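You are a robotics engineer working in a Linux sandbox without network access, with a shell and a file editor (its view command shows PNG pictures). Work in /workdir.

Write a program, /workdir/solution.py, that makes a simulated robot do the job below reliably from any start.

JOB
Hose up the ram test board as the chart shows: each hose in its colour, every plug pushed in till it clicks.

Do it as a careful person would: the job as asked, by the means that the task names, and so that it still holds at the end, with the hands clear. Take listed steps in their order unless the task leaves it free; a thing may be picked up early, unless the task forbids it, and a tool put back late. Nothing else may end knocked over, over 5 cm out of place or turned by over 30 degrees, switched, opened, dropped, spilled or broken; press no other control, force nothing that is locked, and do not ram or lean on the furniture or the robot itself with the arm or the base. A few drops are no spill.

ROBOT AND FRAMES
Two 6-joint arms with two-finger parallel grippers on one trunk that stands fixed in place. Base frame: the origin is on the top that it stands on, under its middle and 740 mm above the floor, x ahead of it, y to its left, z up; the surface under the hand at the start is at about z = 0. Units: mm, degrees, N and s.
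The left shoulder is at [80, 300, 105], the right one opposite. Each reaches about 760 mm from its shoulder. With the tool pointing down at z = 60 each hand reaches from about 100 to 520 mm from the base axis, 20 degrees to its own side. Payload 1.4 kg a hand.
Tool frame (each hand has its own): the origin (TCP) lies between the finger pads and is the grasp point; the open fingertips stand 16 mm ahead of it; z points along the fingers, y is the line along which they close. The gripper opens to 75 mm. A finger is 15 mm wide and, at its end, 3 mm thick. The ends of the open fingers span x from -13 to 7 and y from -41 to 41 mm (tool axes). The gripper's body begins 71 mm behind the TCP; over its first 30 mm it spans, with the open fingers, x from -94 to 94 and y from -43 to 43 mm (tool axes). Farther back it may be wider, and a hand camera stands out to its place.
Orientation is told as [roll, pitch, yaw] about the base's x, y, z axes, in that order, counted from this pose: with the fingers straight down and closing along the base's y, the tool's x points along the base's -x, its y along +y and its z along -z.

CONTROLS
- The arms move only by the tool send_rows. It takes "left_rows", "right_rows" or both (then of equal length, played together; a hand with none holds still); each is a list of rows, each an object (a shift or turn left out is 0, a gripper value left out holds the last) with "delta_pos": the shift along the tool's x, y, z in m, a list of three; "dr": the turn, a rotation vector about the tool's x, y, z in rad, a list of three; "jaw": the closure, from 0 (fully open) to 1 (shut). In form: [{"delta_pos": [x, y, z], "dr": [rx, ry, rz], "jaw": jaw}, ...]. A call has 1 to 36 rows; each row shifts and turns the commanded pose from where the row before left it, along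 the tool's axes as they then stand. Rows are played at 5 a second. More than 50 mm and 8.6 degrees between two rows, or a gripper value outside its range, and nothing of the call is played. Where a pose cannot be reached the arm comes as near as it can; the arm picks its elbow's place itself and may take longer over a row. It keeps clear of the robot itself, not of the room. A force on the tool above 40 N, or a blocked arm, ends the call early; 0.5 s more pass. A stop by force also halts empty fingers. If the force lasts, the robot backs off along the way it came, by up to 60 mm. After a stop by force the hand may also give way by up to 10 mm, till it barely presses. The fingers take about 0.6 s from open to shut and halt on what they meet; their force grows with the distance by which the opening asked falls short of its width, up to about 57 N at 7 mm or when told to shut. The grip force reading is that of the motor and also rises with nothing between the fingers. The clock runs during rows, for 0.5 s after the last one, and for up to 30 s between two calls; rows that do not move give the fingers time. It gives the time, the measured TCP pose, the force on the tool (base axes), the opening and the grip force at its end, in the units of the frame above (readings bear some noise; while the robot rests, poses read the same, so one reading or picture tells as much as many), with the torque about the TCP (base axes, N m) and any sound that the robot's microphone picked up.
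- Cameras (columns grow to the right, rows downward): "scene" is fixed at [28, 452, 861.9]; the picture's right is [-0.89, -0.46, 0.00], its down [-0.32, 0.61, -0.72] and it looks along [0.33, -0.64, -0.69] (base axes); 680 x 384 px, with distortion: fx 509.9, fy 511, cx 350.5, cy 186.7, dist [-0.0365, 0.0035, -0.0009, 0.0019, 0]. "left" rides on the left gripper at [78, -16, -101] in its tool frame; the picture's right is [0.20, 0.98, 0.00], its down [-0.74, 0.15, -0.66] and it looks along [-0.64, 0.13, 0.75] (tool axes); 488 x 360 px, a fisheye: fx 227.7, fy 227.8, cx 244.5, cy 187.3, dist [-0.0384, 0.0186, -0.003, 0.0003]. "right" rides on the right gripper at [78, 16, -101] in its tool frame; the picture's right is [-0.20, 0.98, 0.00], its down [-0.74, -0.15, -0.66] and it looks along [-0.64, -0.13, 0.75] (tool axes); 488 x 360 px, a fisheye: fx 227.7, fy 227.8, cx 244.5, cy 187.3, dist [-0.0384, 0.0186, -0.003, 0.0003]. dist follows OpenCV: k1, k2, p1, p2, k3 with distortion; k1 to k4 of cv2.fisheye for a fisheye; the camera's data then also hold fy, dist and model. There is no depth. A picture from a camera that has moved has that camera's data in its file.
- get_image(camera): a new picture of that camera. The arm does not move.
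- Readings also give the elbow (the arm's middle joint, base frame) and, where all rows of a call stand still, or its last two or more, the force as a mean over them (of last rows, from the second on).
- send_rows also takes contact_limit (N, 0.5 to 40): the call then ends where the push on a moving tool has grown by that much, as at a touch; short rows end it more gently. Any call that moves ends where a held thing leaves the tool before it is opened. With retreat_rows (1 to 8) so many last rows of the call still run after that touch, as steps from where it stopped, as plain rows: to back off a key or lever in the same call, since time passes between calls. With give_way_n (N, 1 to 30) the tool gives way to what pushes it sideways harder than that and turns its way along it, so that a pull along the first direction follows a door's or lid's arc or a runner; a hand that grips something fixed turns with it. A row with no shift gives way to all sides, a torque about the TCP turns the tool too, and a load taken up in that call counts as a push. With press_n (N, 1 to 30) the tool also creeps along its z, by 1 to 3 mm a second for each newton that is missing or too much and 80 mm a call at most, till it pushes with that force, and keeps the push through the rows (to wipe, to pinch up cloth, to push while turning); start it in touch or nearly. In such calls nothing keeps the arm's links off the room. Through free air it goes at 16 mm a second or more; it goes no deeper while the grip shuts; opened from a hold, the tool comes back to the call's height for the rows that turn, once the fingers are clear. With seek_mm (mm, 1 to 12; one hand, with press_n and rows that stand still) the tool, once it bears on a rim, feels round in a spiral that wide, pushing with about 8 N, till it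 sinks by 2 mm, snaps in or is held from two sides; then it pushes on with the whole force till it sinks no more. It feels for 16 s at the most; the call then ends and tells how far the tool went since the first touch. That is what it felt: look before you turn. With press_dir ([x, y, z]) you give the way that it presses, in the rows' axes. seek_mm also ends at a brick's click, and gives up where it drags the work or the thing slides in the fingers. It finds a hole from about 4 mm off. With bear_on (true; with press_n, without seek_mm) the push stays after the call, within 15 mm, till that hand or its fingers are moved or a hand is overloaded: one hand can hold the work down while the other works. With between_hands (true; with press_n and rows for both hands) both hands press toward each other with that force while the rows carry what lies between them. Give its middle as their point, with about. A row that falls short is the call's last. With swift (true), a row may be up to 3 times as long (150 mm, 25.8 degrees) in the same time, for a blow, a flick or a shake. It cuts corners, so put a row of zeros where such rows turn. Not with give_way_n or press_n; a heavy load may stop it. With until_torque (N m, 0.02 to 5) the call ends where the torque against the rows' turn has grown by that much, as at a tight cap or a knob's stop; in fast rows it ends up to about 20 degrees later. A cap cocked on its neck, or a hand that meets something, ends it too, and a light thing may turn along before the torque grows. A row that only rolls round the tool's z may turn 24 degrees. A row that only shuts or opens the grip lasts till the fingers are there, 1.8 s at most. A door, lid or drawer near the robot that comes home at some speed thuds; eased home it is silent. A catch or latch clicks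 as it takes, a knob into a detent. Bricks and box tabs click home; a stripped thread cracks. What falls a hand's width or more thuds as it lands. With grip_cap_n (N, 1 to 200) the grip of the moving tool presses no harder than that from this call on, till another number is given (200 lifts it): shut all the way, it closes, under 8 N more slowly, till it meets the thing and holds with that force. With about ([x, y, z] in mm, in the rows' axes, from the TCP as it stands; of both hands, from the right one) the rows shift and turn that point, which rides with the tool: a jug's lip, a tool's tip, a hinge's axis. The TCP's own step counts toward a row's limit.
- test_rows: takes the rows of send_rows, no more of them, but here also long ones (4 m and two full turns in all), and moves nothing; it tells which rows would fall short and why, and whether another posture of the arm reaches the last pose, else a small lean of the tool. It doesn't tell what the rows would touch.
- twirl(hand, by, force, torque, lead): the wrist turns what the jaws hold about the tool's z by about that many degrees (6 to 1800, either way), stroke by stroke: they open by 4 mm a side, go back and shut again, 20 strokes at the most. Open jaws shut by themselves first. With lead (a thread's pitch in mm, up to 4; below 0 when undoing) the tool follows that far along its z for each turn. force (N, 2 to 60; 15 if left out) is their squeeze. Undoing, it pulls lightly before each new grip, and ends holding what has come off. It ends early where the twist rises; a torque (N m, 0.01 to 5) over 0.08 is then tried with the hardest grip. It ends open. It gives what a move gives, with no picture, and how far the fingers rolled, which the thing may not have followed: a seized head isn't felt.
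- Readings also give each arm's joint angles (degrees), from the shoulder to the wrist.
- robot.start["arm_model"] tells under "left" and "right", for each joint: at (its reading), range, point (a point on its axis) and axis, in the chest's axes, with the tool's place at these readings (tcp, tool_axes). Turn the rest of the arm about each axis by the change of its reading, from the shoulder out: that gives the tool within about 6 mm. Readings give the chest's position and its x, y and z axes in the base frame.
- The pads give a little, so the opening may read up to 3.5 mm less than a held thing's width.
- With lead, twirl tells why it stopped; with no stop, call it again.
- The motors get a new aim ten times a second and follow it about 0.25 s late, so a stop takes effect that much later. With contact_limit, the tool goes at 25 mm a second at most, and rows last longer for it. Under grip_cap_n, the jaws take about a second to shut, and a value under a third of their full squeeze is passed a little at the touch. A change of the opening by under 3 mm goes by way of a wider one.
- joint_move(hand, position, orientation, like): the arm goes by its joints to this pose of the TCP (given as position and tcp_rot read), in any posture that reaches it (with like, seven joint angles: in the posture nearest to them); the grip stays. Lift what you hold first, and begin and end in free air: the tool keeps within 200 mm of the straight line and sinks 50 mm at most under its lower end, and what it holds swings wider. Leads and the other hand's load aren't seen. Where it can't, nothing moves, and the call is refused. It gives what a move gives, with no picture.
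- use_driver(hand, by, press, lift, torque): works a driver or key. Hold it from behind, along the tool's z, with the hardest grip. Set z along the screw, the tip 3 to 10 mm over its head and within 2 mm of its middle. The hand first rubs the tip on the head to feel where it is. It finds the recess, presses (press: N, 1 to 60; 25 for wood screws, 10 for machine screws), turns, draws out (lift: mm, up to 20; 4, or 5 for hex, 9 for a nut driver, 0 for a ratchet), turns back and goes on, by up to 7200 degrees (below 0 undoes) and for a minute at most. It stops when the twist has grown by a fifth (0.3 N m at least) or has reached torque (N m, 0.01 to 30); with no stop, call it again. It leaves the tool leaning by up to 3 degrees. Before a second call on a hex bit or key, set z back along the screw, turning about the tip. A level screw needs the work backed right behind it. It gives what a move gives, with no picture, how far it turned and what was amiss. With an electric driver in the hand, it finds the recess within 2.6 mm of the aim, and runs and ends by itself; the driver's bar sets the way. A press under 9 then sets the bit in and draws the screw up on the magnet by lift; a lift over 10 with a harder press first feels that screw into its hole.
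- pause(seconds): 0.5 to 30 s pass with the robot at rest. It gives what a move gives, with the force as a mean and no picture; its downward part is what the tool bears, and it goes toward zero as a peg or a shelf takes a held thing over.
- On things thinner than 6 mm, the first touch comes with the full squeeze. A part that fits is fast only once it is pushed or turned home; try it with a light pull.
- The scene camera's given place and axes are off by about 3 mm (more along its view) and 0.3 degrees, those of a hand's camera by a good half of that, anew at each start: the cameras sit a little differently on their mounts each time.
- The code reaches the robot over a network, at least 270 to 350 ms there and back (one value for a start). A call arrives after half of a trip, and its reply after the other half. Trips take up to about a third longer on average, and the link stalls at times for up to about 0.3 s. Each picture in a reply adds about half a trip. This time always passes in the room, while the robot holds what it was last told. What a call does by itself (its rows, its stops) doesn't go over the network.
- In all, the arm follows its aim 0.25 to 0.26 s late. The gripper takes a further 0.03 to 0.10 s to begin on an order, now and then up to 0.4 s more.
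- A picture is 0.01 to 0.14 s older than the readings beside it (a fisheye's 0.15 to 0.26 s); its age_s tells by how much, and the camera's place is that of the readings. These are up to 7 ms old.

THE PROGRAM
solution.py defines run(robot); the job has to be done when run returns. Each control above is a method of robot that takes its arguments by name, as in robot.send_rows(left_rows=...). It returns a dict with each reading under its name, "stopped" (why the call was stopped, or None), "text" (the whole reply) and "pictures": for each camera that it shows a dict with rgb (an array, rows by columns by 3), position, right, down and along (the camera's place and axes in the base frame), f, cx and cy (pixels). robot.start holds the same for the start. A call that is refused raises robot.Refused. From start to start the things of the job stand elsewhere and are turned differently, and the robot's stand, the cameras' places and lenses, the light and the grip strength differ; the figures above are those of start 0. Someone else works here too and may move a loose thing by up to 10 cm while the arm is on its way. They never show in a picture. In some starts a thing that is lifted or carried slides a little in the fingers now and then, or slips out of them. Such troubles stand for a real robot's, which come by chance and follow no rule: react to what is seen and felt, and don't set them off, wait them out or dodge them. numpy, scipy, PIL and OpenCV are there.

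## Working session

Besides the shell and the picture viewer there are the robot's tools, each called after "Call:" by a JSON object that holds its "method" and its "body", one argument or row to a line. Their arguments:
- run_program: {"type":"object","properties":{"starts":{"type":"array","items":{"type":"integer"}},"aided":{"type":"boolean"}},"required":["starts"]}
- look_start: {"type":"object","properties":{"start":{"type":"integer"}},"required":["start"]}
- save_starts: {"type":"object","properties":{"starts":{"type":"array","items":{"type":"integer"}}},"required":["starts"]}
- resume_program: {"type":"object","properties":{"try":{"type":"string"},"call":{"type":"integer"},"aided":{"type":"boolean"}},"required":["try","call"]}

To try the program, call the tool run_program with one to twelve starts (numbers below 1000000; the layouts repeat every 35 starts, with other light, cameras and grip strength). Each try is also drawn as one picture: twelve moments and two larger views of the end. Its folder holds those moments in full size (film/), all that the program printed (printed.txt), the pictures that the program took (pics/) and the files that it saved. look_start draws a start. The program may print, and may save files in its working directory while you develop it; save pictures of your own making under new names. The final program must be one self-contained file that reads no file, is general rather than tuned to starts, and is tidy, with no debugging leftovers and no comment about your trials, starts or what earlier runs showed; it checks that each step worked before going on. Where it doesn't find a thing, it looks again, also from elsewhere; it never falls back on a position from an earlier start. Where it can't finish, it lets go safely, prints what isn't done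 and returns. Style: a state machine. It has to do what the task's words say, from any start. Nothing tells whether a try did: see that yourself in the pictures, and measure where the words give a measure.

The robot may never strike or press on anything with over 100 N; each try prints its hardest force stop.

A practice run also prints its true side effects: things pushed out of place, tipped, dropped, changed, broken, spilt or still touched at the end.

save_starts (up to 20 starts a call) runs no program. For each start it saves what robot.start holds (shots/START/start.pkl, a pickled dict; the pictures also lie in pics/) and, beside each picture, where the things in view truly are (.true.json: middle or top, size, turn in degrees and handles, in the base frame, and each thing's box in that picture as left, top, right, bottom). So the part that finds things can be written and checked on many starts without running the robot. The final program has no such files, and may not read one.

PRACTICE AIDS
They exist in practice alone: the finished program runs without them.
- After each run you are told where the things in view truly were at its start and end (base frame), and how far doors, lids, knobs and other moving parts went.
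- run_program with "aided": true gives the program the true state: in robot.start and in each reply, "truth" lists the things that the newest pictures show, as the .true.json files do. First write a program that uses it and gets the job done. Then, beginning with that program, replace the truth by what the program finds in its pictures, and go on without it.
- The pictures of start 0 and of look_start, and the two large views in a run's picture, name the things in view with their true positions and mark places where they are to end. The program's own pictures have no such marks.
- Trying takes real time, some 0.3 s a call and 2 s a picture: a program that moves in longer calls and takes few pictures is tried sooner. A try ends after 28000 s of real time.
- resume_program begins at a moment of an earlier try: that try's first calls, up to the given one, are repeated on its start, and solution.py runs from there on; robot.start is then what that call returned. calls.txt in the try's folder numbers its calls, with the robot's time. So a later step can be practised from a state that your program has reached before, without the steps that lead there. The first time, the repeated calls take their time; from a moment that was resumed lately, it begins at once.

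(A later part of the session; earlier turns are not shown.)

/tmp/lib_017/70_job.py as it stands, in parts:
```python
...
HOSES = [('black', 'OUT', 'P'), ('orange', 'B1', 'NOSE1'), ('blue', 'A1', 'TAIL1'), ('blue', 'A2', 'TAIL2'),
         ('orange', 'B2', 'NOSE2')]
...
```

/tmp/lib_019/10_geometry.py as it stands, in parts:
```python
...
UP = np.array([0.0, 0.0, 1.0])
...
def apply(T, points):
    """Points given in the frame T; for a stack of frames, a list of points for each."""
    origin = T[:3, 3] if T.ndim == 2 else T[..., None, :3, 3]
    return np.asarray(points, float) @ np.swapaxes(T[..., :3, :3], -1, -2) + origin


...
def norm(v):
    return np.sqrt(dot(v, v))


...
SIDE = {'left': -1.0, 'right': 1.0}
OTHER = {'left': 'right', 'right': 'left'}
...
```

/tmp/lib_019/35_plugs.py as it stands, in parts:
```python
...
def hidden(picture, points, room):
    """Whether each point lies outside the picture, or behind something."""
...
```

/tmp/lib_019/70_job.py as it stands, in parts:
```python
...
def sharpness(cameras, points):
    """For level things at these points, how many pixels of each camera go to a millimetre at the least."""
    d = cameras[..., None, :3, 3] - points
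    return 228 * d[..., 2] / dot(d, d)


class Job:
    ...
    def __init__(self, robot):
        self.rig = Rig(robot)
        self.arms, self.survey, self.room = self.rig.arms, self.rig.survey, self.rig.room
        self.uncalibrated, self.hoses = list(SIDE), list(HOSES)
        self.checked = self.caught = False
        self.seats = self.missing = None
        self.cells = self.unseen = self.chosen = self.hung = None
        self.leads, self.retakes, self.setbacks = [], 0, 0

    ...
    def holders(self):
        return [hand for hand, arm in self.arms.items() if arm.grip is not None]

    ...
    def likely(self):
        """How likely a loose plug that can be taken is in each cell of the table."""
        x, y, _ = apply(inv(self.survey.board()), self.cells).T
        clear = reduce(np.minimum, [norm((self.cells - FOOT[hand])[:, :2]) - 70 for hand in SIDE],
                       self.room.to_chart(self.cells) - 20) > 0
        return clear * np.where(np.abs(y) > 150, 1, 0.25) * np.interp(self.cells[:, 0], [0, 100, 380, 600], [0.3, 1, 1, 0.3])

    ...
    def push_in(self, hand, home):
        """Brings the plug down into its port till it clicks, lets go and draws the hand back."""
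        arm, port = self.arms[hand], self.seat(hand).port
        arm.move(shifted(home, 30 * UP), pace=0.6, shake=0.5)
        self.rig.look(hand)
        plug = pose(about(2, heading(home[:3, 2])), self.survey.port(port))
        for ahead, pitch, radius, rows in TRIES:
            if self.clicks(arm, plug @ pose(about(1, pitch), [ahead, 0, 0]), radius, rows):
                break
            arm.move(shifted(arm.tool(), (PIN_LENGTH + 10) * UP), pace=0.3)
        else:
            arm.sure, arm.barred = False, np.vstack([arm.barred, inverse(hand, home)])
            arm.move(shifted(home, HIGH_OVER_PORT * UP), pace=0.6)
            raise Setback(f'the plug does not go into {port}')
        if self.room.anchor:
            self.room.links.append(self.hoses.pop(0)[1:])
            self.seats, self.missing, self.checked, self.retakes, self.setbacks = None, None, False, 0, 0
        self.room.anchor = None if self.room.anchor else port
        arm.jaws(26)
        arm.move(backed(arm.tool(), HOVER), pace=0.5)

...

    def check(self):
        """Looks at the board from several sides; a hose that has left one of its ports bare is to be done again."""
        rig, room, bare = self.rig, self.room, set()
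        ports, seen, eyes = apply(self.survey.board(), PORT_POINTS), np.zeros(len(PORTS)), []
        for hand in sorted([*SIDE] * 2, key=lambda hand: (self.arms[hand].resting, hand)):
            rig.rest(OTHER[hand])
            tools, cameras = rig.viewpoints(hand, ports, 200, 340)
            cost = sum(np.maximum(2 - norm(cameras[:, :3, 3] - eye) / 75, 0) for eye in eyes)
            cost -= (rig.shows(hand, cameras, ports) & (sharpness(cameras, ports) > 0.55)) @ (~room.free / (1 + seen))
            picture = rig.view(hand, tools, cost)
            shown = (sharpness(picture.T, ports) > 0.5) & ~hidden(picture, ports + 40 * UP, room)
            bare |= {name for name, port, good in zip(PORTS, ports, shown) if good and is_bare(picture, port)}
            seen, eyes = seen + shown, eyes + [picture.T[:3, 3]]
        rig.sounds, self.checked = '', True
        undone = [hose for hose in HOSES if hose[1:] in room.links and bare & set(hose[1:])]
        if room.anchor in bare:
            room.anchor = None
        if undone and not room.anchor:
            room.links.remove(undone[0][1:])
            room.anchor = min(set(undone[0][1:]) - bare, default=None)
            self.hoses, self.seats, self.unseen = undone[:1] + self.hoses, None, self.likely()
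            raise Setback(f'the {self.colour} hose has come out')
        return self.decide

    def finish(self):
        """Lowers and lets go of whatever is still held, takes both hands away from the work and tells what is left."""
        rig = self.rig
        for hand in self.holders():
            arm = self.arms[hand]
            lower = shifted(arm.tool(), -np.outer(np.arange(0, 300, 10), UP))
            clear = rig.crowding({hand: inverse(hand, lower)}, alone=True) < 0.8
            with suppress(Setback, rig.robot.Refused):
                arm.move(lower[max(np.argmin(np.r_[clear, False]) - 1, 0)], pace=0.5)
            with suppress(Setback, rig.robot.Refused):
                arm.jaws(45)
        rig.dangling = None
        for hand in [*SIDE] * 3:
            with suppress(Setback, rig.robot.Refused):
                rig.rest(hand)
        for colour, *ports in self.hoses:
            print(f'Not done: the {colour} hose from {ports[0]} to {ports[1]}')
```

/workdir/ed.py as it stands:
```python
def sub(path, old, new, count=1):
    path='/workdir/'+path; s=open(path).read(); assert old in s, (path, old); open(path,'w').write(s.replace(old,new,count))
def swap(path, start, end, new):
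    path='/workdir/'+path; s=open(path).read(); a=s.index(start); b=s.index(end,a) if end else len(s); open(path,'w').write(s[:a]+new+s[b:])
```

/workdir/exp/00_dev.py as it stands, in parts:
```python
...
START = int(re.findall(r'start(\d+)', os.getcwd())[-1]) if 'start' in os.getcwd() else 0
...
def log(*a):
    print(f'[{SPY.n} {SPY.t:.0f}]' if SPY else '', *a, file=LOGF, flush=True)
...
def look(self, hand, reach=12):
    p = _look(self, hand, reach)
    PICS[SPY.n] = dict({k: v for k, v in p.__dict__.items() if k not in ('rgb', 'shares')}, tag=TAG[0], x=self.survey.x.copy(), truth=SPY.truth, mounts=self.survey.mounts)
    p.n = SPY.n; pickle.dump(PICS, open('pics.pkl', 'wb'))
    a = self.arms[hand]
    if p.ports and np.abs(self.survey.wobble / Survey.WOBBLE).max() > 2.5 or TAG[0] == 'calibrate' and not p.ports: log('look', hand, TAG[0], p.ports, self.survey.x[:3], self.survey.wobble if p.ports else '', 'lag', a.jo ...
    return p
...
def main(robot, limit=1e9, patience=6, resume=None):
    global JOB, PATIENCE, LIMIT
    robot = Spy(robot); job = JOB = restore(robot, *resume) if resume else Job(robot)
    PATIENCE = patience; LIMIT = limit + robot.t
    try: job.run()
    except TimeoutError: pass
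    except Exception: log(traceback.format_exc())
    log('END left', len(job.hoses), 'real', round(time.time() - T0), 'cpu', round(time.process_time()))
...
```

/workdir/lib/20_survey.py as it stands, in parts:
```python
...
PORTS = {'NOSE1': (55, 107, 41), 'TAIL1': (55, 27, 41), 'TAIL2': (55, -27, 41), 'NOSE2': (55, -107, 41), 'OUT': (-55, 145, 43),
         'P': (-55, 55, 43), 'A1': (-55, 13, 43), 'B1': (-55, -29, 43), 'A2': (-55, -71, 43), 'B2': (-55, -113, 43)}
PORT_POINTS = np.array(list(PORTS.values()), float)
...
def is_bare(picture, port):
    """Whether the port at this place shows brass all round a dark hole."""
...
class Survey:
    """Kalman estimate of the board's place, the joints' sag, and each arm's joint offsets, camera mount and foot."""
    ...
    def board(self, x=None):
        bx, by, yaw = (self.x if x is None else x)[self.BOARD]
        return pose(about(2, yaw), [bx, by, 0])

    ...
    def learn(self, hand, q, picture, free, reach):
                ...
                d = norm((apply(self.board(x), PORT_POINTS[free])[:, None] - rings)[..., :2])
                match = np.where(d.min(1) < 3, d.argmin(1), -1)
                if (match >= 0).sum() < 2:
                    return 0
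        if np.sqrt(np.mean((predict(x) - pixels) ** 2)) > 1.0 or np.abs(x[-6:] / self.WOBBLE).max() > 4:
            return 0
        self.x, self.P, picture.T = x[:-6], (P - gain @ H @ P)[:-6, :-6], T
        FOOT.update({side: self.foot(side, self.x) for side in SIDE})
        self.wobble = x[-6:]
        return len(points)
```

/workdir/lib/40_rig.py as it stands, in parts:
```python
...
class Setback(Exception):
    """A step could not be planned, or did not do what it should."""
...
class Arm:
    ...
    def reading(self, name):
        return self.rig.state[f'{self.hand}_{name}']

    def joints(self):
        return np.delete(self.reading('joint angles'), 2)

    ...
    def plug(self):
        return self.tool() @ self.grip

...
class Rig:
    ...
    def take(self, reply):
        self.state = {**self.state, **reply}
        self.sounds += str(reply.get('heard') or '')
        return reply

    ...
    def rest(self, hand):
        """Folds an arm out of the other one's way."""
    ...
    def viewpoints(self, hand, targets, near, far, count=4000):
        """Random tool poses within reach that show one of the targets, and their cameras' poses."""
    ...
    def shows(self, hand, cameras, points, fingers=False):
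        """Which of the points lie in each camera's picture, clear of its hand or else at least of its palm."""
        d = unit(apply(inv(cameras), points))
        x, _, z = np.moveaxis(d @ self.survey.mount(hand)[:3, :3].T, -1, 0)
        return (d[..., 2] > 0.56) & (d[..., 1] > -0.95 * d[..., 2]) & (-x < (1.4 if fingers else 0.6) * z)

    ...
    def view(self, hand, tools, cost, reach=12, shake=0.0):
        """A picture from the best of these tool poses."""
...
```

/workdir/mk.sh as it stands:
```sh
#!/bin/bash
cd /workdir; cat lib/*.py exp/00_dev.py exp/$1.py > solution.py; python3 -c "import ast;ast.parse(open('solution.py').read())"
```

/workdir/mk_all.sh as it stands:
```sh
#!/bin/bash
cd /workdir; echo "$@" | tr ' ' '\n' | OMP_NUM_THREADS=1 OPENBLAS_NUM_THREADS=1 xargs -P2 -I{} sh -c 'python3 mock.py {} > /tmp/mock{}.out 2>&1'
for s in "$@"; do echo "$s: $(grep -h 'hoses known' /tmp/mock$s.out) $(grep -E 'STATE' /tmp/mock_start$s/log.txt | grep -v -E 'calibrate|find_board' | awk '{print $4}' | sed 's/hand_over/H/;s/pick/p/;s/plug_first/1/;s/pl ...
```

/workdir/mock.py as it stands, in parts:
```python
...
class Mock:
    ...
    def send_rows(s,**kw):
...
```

```bash
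cd /workdir && python3 - <<'E'
from ed import *
swap('lib/70_job.py','    def check(self)','    def finish','''    def check(self):
        """Looks at the board from several sides; a hose that has left one of its ports bare is to be done again."""
        rig, room, eyes = self.rig, self.room, []
        ports, (seen, seen_bare) = apply(self.survey.board(), PORT_POINTS), np.zeros((2, len(PORTS)))
        for hand in sorted([*SIDE] * 2, key=lambda hand: (self.arms[hand].resting, hand)):
            rig.rest(OTHER[hand])
            tools, cameras = rig.viewpoints(hand, ports, 200, 340)
            cost = sum(np.maximum(2 - norm(cameras[:, :3, 3] - eye) / 75, 0) for eye in eyes)
            cost -= (rig.shows(hand, cameras, ports) & (sharpness(cameras, ports) > 0.55)) @ (~room.free / (1 + seen))
            picture = rig.view(hand, tools, cost)
            shown = (sharpness(picture.T, ports) > 0.5) & ~hidden(picture, ports + 40 * UP, room)
            seen_bare += shown & [is_bare(picture, port) for port in ports]
            seen, eyes = seen + shown, eyes + [picture.T[:3, 3]]
        views_needed = 1 if 'pop' in rig.sounds else 2
        self.bare |= {name for name, count in zip(PORTS, seen_bare) if count >= views_needed}
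        rig.sounds, self.checked = '', True
        undone = [hose for hose in HOSES if hose[1:] in room.links and self.bare & set(hose[1:])]
        if room.anchor in self.bare:
            room.anchor = None
        if undone and not room.anchor:
            room.links.remove(undone[0][1:])
            room.anchor = min(set(undone[0][1:]) - self.bare, default=None)
            self.hoses, self.seats, self.unseen = undone[:1] + self.hoses, None, self.likely()
            raise Setback(f'the {self.colour} hose has come out')
        return self.decide

''')
sub('lib/70_job.py',"""        for colour, *ports in self.hoses:
            print(f'Not done: the {colour} hose from {ports[0]} to {ports[1]}')
""","""        for colour, a, b in HOSES:
            if (a, b) not in self.room.links or self.bare & {a, b}:
                print(f'Not done: the {colour} hose from {a} to {b}')
        if 'pop' in rig.sounds:
            print('Not done: a plug was heard to come out of its port')
""")
sub('lib/70_job.py',"""        self.uncalibrated, self.hoses = list(SIDE), list(HOSES)
""","""        self.uncalibrated, self.hoses, self.bare = list(SIDE), list(HOSES), set()
""")
sub('lib/70_job.py',"""        if self.room.anchor:
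            self.room.links.append(""","""        self.bare.discard(port)
        if self.room.anchor:
            self.room.links.append(""")
sub('lib/20_survey.py',"        self.wobble = x[-6:]\n","")
sub('exp/00_dev.py',"""    if p.ports and np.abs(self.survey.wobble / Survey.WOBBLE).max() > 2.5 or TAG[0] == 'calibrate' and not p.ports: log('look', hand, TAG[0], p.ports, self.survey.x[:3], self.survey.wobble if p.ports else '', 'lag', a.joints() - a.aim)""","""    if TAG[0] == 'calibrate' and not p.ports: log('look', hand, TAG[0], p.ports, self.survey.x[:3], 'lag', a.joints() - a.aim)""")
E
cat mock_extra.py | head -80; wc -l mock.py; sed -n '/019_start53/p' /dev/null; sed -n '/^\[346/,$p' runs/019_start53/log.txt | grep -v -E "exact|held|twist" | cut -c1-210 | head -70
```

```text
# oracle world for the kinematic mock
W={'loose':[], 'free':None}
for t in {tuple(t['centre']):t for t in Mock().start['truth'] if t['name'].endswith('air hose')}.values():
    c=np.array(t['corners'],float); i,j=np.unravel_index(norm(c[:,None]-c).argmax(),(4,4)); ax=unit((c[j]-c[i])*[1,1,0])
    if not any(h[0]==t['name'].split()[0] and norm(h[1][0][:3,3]+h[1][1][:3,3]-c[i]-c[j])<25 for h in W['loose']):
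        W['loose'].append((t['name'].split()[0],[plug_pose(c[i]*[1,1,0]+7.5*UP-11*ax,ax),plug_pose(c[j]*[1,1,0]+7.5*UP+11*ax,-ax)]))
def world(colour):
    J=G['JOB']; out=[p for c,ps in W['loose'] if c==colour for p in ps]
    if J.rig.dangling: a=J.arms[J.rig.dangling]; out.append(pose(np.eye(3),hanging(a.tool()@a.grip,np.array([30,-45,15]))[0]))
    if J.room.reached_for: out.append(pose(np.eye(3),J.room.seated(J.room.anchor)[:3,3]))
    if W['free'] is not None and colour==J.colour: out.append(W['free'])
    return out
def find_plugs(pictures,colour,points,axes,count,level=False):
    return [(0.9,p) for p in world(colour) if len(points) and norm((points-along(p,31))[:,:2 if len(pictures)==1 else 3]).min()<6]
G['find_plugs']=find_plugs; G['_refine']=lambda pictures,colour,plug,level=False: plug; G['score_of']=lambda *a: 0.9; G['clutter']=lambda *a: 0
_t=G['_take']
def _take(self,hand,plug,*a):
    _t(self,hand,plug,*a); W['loose']=[h for h in W['loose'] if min(norm(p[:3,3]-plug[:3,3]) for p in h[1])>1]; W['free']=None
G['_take']=_take
_ld=Job.lay_down
def lay_down(self):
    r=_ld(self); W['free']=self.chosen[1]; return r
Job.lay_down=lay_down
G['_trace']=lambda pictures,colour,plug: along(plug,np.linspace(42,154,25)[:,None])+np.linspace(0,1,25)[:,None]**2*np.random.normal(0,12,3)
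FAULT=os.environ.get('FAULT',''); W['n']=0; W['bare']=set()
def fault(s,r):
    J=G['JOB']; tag=G['TAG'][0]
    for h in SIDE:
        if tag=='pick' and s.o[h]==13.5 and J.arms[h].grip is None and min(norm(along(p,29)-s.T[h][:3,3]) for p in world(J.colour))>30: s.o[h]=r[h+'_opening']=4.6
    if tag=='plug_second' and J.holders() and len(J.room.links)==2 and not W['n']:
        h=J.holders()[0]
        if FAULT=='slip': W['n']=1; s.o[h]=r[h+'_opening']=0
        if FAULT=='slide': W['n']=1; s.o[h]=r[h+'_opening']=4.6
        if FAULT=='pop': W['n']=1; r['heard']='pop'; W['bare']={J.room.links[0][0]}
def _is_bare(picture,port):
    J=G['JOB']; i=norm(apply(J.survey.board(),PORT_POINTS)-port).argmin(); name=list(PORTS)[i]
    if J.room.free[i]: W['bare'].discard(name)
    return J.room.free[i] or name in W['bare']
G['_is_bare']=_is_bare
_up=Job.unplug
def unplug(self): W['bare']=set(); return _up(self)
Job.unplug=unplug
G['shares']=lambda rgb:None; G['pickle']=type('P',(),{'dump':staticmethod(lambda *a:None)}); G['PATIENCE']=5
if len(W['loose'])!=5: print('hoses known',[h[0] for h in W['loose']])
45 mock.py
[346 1346]    port NOSE2 BARE
[346 1346]   SETBACK check the orange hose has come out line [1799] []
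[346 1346] STATE unplug ('orange', 'NOSE2', 'B2') [] B2
[346 1346] PLAN ['NOSE2'] ['right NOSE2 hd 55 c 1.6', 'right B2 hd 45 c 7.1']
[347 1351]   inspect left [ 278.4 -332.2   56. ] hd 0
[354 1380]   NO CHOICE view 560 [0.51] soft 15@30 left [ 75.  32.  92. -10.  83. -15.] tcp [ 221. -279.  112.] slack 72; crowd 0.30 hose 0.00 cramp -3.54
[354 1380]   lost; truth [([280, -249, 55], -98, 2), ([280, -333, 55], 98, 1), ([390, -114, 55], -172, 2), ([390, -328, 56], -5, 3)]
[354 1380]   SETBACK unplug there is no place to look from line [1768, 1744, 1926, 1456, 1141] ['take_standing', 'inspect', 'inspect', 'view']
[354 1380] STATE unplug ('orange', 'NOSE2', 'B2') [] B2
[354 1380] PLAN ['NOSE2'] ['right NOSE2 hd 55 c 1.6', 'right B2 hd 45 c 7.1']
[354 1380]   inspect left [ 278.4 -332.2   56. ] hd 0
[362 1404]   lost; truth [([280, -249, 55], -98, 2), ([280, -333, 55], 98, 1), ([390, -114, 55], -172, 2), ([390, -328, 56], -5, 3)]
[362 1404]   SETBACK unplug the orange plug is not where it was expected line [1768, 1744, 1926, 1466] ['take_standing', 'inspect', 'inspect']
[362 1404] STATE unplug ('orange', 'NOSE2', 'B2') [] B2
[362 1404] PLAN ['NOSE2'] ['right NOSE2 hd 55 c 1.6', 'right B2 hd 45 c 7.1']
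[362 1404]   inspect left [ 278.4 -332.2   56. ] hd 0
[368 1421]   NO CHOICE view 556 [0.51] hard 10@43 soft 15@30 left [ 74.  29. 104. -23.  77. -43.] tcp [ 224. -263.  107.] slack 65; crowd 0.30 hose 0.00 cramp -3.40
[368 1421]   lost; truth [([280, -249, 55], -98, 2), ([280, -333, 55], 98, 1), ([390, -114, 55], -172, 2), ([390, -328, 56], -5, 3)]
[368 1421]   SETBACK unplug there is no place to look from line [1768, 1744, 1926, 1456, 1141] ['take_standing', 'inspect', 'inspect', 'view']
[368 1421] STATE unplug ('orange', 'NOSE2', 'B2') [] B2
[368 1421] PLAN ['NOSE2'] ['right NOSE2 hd 55 c 1.6', 'right B2 hd 45 c 7.1']
[368 1421]   inspect left [ 278.4 -332.2   56. ] hd 0
[372 1434]   found [ 280.  -332.8   54.6] off [ 1.6 -0.7 -1.4] hd 23 tilt 3 scores [0.9, 0.87] truth orang [-0.  -0.2  0.4] tilt 1 yaw 98.0
[372 1434]   approach cost 5.8 clear 6 bulge 26 slant 61 tight 0.75
[376 1450]    call send_rows  {'heard': 'pop'}
[379 1459]   take left op 12.2 hd -79 slant 67 at [1.1 0.  5. ] tipz 52.0 crowd 8.50
[380 1464]    call send_rows  {'heard': 'pop'}
[381 1469]    call send_rows  {'heard': 'pop, pop'}
[382 1474] STATE hand_over ('orange', 'NOSE2', 'B2') ['left'] 
[384 1488]   inspect right [118.4  -7.4  97.5] hd 0
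[388 1502]   found [192.9 -35.6 112.4] off [ 74.5 -28.2  14.9] hd 110 tilt 25 scores [0.91, 0.89] truth orang [ 0.1 -0.4 -1.4] tilt 25 yaw -104.0
[388 1502]   approach cost 2.7 clear 1 bulge 32 slant 64 tight 0.02
[394 1520]   take right op 15.4 hd 73 slant 64 at [-7.5  0.   6.8] tipz 102.0 crowd 0.46
[394 1520] STATE plug_first ('orange', 'NOSE2', 'B2') ['left', 'right'] 
[394 1520]   wait at [132.3 -37.  136.5] axis [-0.4  0.4  0.8] tension 0.00 hard 6@0 right [-32.   7. 126.  40.  27. -82.] tcp [ 383. -334.   58.] slack 25; left [ 50.  48.  47.  18.  68. -45.] tcp [ 477. -237.
[404 1563]   PORT NOSE2 right hd 55 slant 64 hover [0.7 1.3 7.5] lean [ 0.2 -0.7] op 15.1  truth [-0.4 -0.2  2.5] z 72.0 tilt 2 | right [-31.   5. 123.  44.  27. -81.] tcp [ 386. -334.   78.] slack 25; crowd 0.
[405 1572]    felt 9 [ 0.3 -0.4 -2.7] lean [ 0.3 -0.4] op 15.0 
[406 1576]    push 14 [-0.4 -1.  -8.4] lean [ 0.7 -0.3] op 15.0 snap
[408 1580] STATE lay_down ('orange', 'NOSE2', 'B2') ['left'] NOSE2
[409 1584]   SETBACK lay_down there is no place to put the plug down line [1734] []
[409 1584] STATE lay_down ('orange', 'NOSE2', 'B2') ['left'] NOSE2
[409 1584]   SETBACK lay_down there is no place to put the plug down line [1734] []
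[409 1584] STATE unplug ('orange', 'NOSE2', 'B2') ['left'] NOSE2
[409 1584] PLAN ['NOSE2'] ['right NOSE2 hd 55 c 1.6', 'right B2 hd 45 c 7.1']
[409 1584]   wait at [201.1   0.7  85.7] axis [-0.4  0.   0.9] tension 0.13 hard 8@0 right [-30.   6. 125.  41.  29. -80.] tcp [ 384. -334.   61.] slack 27; hard 8@0 left [ 53.  40.  67.  10. 103. -19.] tcp [ 4
[410 1598]   inspect right [ 388.5 -326.7   54. ] hd 0
[414 1610]   found [ 388.3 -325.4   51.9] off [-0.2  1.4 -2.1] hd 45 tilt 4 scores [0.94, 0.91] truth orang [ 1.7 -1.6  4.1] tilt 2 yaw -118.0
[414 1610]   approach cost 0.9 clear 6 bulge 49 slant 55 tight 0.20
[420 1630]   take right op 15.1 hd 65 slant 55 at [-7.5  0.   5.8] tipz 43.5 crowd 0.25
[421 1634]    call send_rows  {'heard': 'pop'}
[421 1634] STATE let_go ('orange', 'NOSE2', 'B2') ['left', 'right'] 
[425 1651] PLAN ['NOSE2'] ['right NOSE2 hd 55 c 1.6', 'right B2 hd 45 c 7.1']
[425 1651] STATE hand_over ('orange', 'NOSE2', 'B2') ['right'] 
[428 1669]   inspect left [296.   66.9  86.3] hd 0
[432 1682]   found [356.8  60.7 149.4] off [60.9 -6.2 63.1] hd 132 tilt 40 scores [0.77, 0.73] truth orang [-0.8 -0.7  1.6] tilt 44 yaw 94.0
[432 1682]   approach cost 1.0 clear 5 bulge 51 slant 61 tight 0.15
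[434 1690]   take left op 45.1 hd -10 
[434 1690]   SETBACK hand_over the orange plug has moved line [1621, 1940, 1488] ['take', 'take']
[434 1690] STATE hand_over ('orange', 'NOSE2', 'B2') ['right'] 
[437 1710]   inspect left [326.5 118.7 111.3] hd 0
[441 1722]   found [369.  135.7 155.7] off [42.5 17.  44.5] hd -173 tilt 46 scores [0.68, 0.55] truth orang [1.  0.3 1.3] tilt 49 yaw 146.0
[441 1722]   approach cost 0.4 clear 8 bulge 61 slant 61 tight 0.00
[448 1744]   take left op 13.2 hd -65 slant 61 at [-5.2  0.   6.7] tipz 147.9 crowd 0.24
[448 1744] STATE plug_first ('orange', 'NOSE2', 'B2') ['left', 'right'] 
[448 1744]   wait at [191.6  22.2 136.7] axis [-0.6  0.3  0.7] tension 0.20 hard 6@0 right [-28.   4. 124.  42.  36. -77.] tcp [ 383. -334.   59.] slack 34; left [ 53.  31.  72.  16.  92. -47.] tcp [ 461. -158.
[456 1770]   PORT NOSE2 right hd 55 slant 55 hover [ 0.5 -0.1  7.5] lean [ 0.1 -0. ] op 15.1  truth [ 1.8 -0.2  2.5] z 72.0 tilt 1 | right [-28.   3. 121.  46.  36. -77.] tcp [ 385. -334.   77.] slack 34; crowd
[457 1778]    felt 9 [-1.1 -0.5 -3. ] lean [0.7 0. ] op 15.1 
[458 1783]    push 14 [-1.4 -1.1 -8.9] lean [0.4 0.2] op 15.1 snap
[460 1787] STATE lay_down ('orange', 'NOSE2', 'B2') ['left'] NOSE2
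[461 1791]   SETBACK lay_down there is no place to put the plug down line [1734] []
```

```bash
cd /workdir && ./mk.sh em && time ./mk_all.sh 7 28 29 0
```

```text
7:  pH12pHLGH12pHLGH12pHLGH12pHLGH12CF [377 1260] END left 0 real 177 cpu 176
28:  pH12pHLGH12pHH12pH12pHLGH12CF [332 1153] END left 0 real 144 cpu 140
29:  pHHLGH12pH12pHLGH12pHLGH12pHLGH12CF [396 1356] END left 0 real 172 cpu 168
0:  pH1LDRT2pH112pH12pHLCH12pH12CF [309 1043] END left 0 real 108 cpu 108
      1 SETBACK hand_over the black plug is not where it was expected line [1615, 1937, 1471] ['inspect', 'inspect']
      1 SETBACK plug_first there is no place for both hands over the board line [1702, 2013, 1696] ['stations', 'stati
real	5m18.598s
user	9m47.235s
sys	0m6.431s
```

```bash
cd /workdir && grep -A3 "NO CHOICE" /tmp/mock_start0/log.txt | cut -c1-330; grep -h "wait at" /tmp/mock_start{0,7,28,29}/log.txt | sed 's/.*tension/tension/' | awk '{print $2, $(NF-4), $(NF-2), $NF}' | tr '\n' ';'; echo; grep -h "wait at" runs/019_start*/log.txt | sed 's/.*tension/tension/' | awk '{print $(NF-4)}' | sort -n | tr '\n' ' '
```

```text
[122 385]   NO CHOICE stations 1500 [0.84, 0.67, 1.03] hard 8@43 right [ 17.   7. 122.  22. 139.  54.] tcp [ 434. -290.   62.] slack 39; left [ 35.  35.  69.  -0.  41. -94.] tcp [ 520. -145.  277.] slack 24; crowd 1.03 hose 1.03 cramp -1.71
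[122 385]   SETBACK plug_first there is no place for both hands over the board line [1702, 2013, 1696] ['stations', 'stations']
[122 385] STATE plug_first ('blue', 'TAIL2', 'A2') ['left', 'right'] 
[122 385]   wait at [-39.5 168.8 112.7] axis [-0.3 -0.2  0.9] tension 0.50 hard 8@0 right [ 18.  11. 117.  29. 142.  62.] tcp [ 435. -290.   62.] slack 36; hard 9@43 left [ 34.  51.  51.   9.  42. -37.] tcp [ 546. -152.  170.] slack 31; crowd 0.50 hose 0.50 cramp -2.62
0.00 0.00 0.00 -2.15;0.50 0.50 0.50 -2.62;0.00 0.08 0.00 -1.63;0.01 0.30 0.01 -1.89;0.08 0.56 0.08 -0.58;0.00 0.00 0.00 -0.65;0.00 0.08 0.00 -1.75;0.00 0.26 0.00 -2.16;0.00 0.59 0.00 -0.27;0.00 0.06 0.00 -1.53;0.00 0.00 0.00 -1.62;0.00 0.72 0.00 -2.13;0.00 0.43 0.00 -2.37;0.00 0.00 0.00 -0.30;0.00 0.14 0.00 -1.25;0.00 0.00 0.00 -0.75;0.00 0.28 0.00 -0.06;0.02 0.32 0.00 -0.93;0.00 0.16 0.00 -0.35;0.00 0.05 0.00 -1.42;
0.00 0.00 0.00 0.00 0.00 0.00 0.00 0.00 0.00 0.00 0.00 0.00 0.00 0.00 0.00 0.00 0.00 0.00 0.00 0.00 0.00 0.00 0.01 0.01 0.01 0.01 0.01 0.02 0.02 0.03 0.03 0.03 0.04 0.04 0.05 0.05 0.05 0.05 0.06 0.07 0.07 0.07 0.08 0.08 0.08 0.09 0.10 0.15 0.18 0.18 0.25 0.27 0.29 0.30 0.31 0.35 0.37 0.42 0.44 0.46 0.46 0.48 0.50 0.50 0.50 0.51 0.51 0.52 0.54 0.54 0.54 0.56 0.60 
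```

```bash
cd /workdir && cat > exp/e10.py <<'E'

FAULTS = {107: [('inspect', 'hand_over', 3, 0)], 110: [('push_in', 'plug_first', 2, 0)], 114: [('push_in', 'plug_first', 3, 1)],
          126: [('seatings', 'plug_second', 2, 0)], 122: [('push_in', 'plug_second', 4, 0)], 103: [('push_in', 'plug_second', 1, 0), ('inspect', 'hand_over', 4, 0)]}
def faulty(name):
    f = getattr(Job, name)
    def g(self, hand, *a, **k):
        for fault in FAULTS.get(START, []):
            if fault[:3] == (name, TAG[0], len(self.room.links)) and self.holders():
                FAULTS[START].remove(fault); h = self.holders()[0] if len(self.holders()) == 1 else OTHER[hand] if fault[3] else hand
                log('  INJECT', fault, h, self.arms[h].plug()[:3, 3])
                self.rig.take(SPY.send_rows(**{h + '_rows': [{'jaw': 0.55}] + [{}] * 9 + [{'jaw': 1.0}] + [{}] * 3})); log('   opening', self.arms[h].reading('opening'))
                break
        return f(self, hand, *a, **k)
    setattr(Job, name, g)
for _n in ('inspect', 'push_in', 'seatings'): faulty(_n)
def run(robot): main(robot, 2500, 20)
E
./mk.sh e10 && grep -n "def send_rows" -A12 mock.py | head -30
```

```text
19:    def send_rows(s,**kw):
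20-        for h in SIDE:
21-            rows=kw.get(h+'_rows',[]); assert len(rows)<=36
22-            for r in rows:
23-                d=np.array(r.get('delta_pos',[0,0,0]))*1000; a=np.degrees(r.get('dr',[0,0,0])); assert norm(d)<50 and norm(a)<8.6,(d,a)
24-                s.T[h]=nudged(s.T[h],np.r_[a,d])
25-                if slack(inverse(h,s.T[h]))<-2: log('LIMIT',h,inverse(h,s.T[h]))
26-                if 'jaw' in r: assert 0<=r['jaw']<=1; s.o[h]=max(75*(1-r['jaw']),13.5)
27-            n=len(rows) or locals().get('n',0)
28-        s.t+=.8+.2*n; r=s.rep()
29-        fault(s,r)
30-        if sys._getframe(5).f_code.co_name=='push' or sys._getframe(4).f_code.co_name=='push': r['heard']='snap'
31-        return r
```

```bash
cd /workdir && sed -i "s/\[{'jaw': 0.55}\] + \[{}\] \* 9 + \[{'jaw': 1.0}\] + \[{}\] \* 3/[{'jaw': 0.55}] * 10 + [{'jaw': 1.0}] * 5/" exp/e10.py && ./mk.sh e10 && tail -12 solution.py && rm -rf /tmp/lib_020 && cp -r lib /tmp/lib_020
```

```text
    f = getattr(Job, name)
    def g(self, hand, *a, **k):
        for fault in FAULTS.get(START, []):
            if fault[:3] == (name, TAG[0], len(self.room.links)) and self.holders():
                FAULTS[START].remove(fault); h = self.holders()[0] if len(self.holders()) == 1 else OTHER[hand] if fault[3] else hand
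                log('  INJECT', fault, h, self.arms[h].plug()[:3, 3])
                self.rig.take(SPY.send_rows(**{h + '_rows': [{'jaw': 0.55}] * 10 + [{'jaw': 1.0}] * 5})); log('   opening', self.arms[h].reading('opening'))
                break
        return f(self, hand, *a, **k)
    setattr(Job, name, g)
for _n in ('inspect', 'push_in', 'seatings'): faulty(_n)
def run(robot): main(robot, 2500, 20)
```

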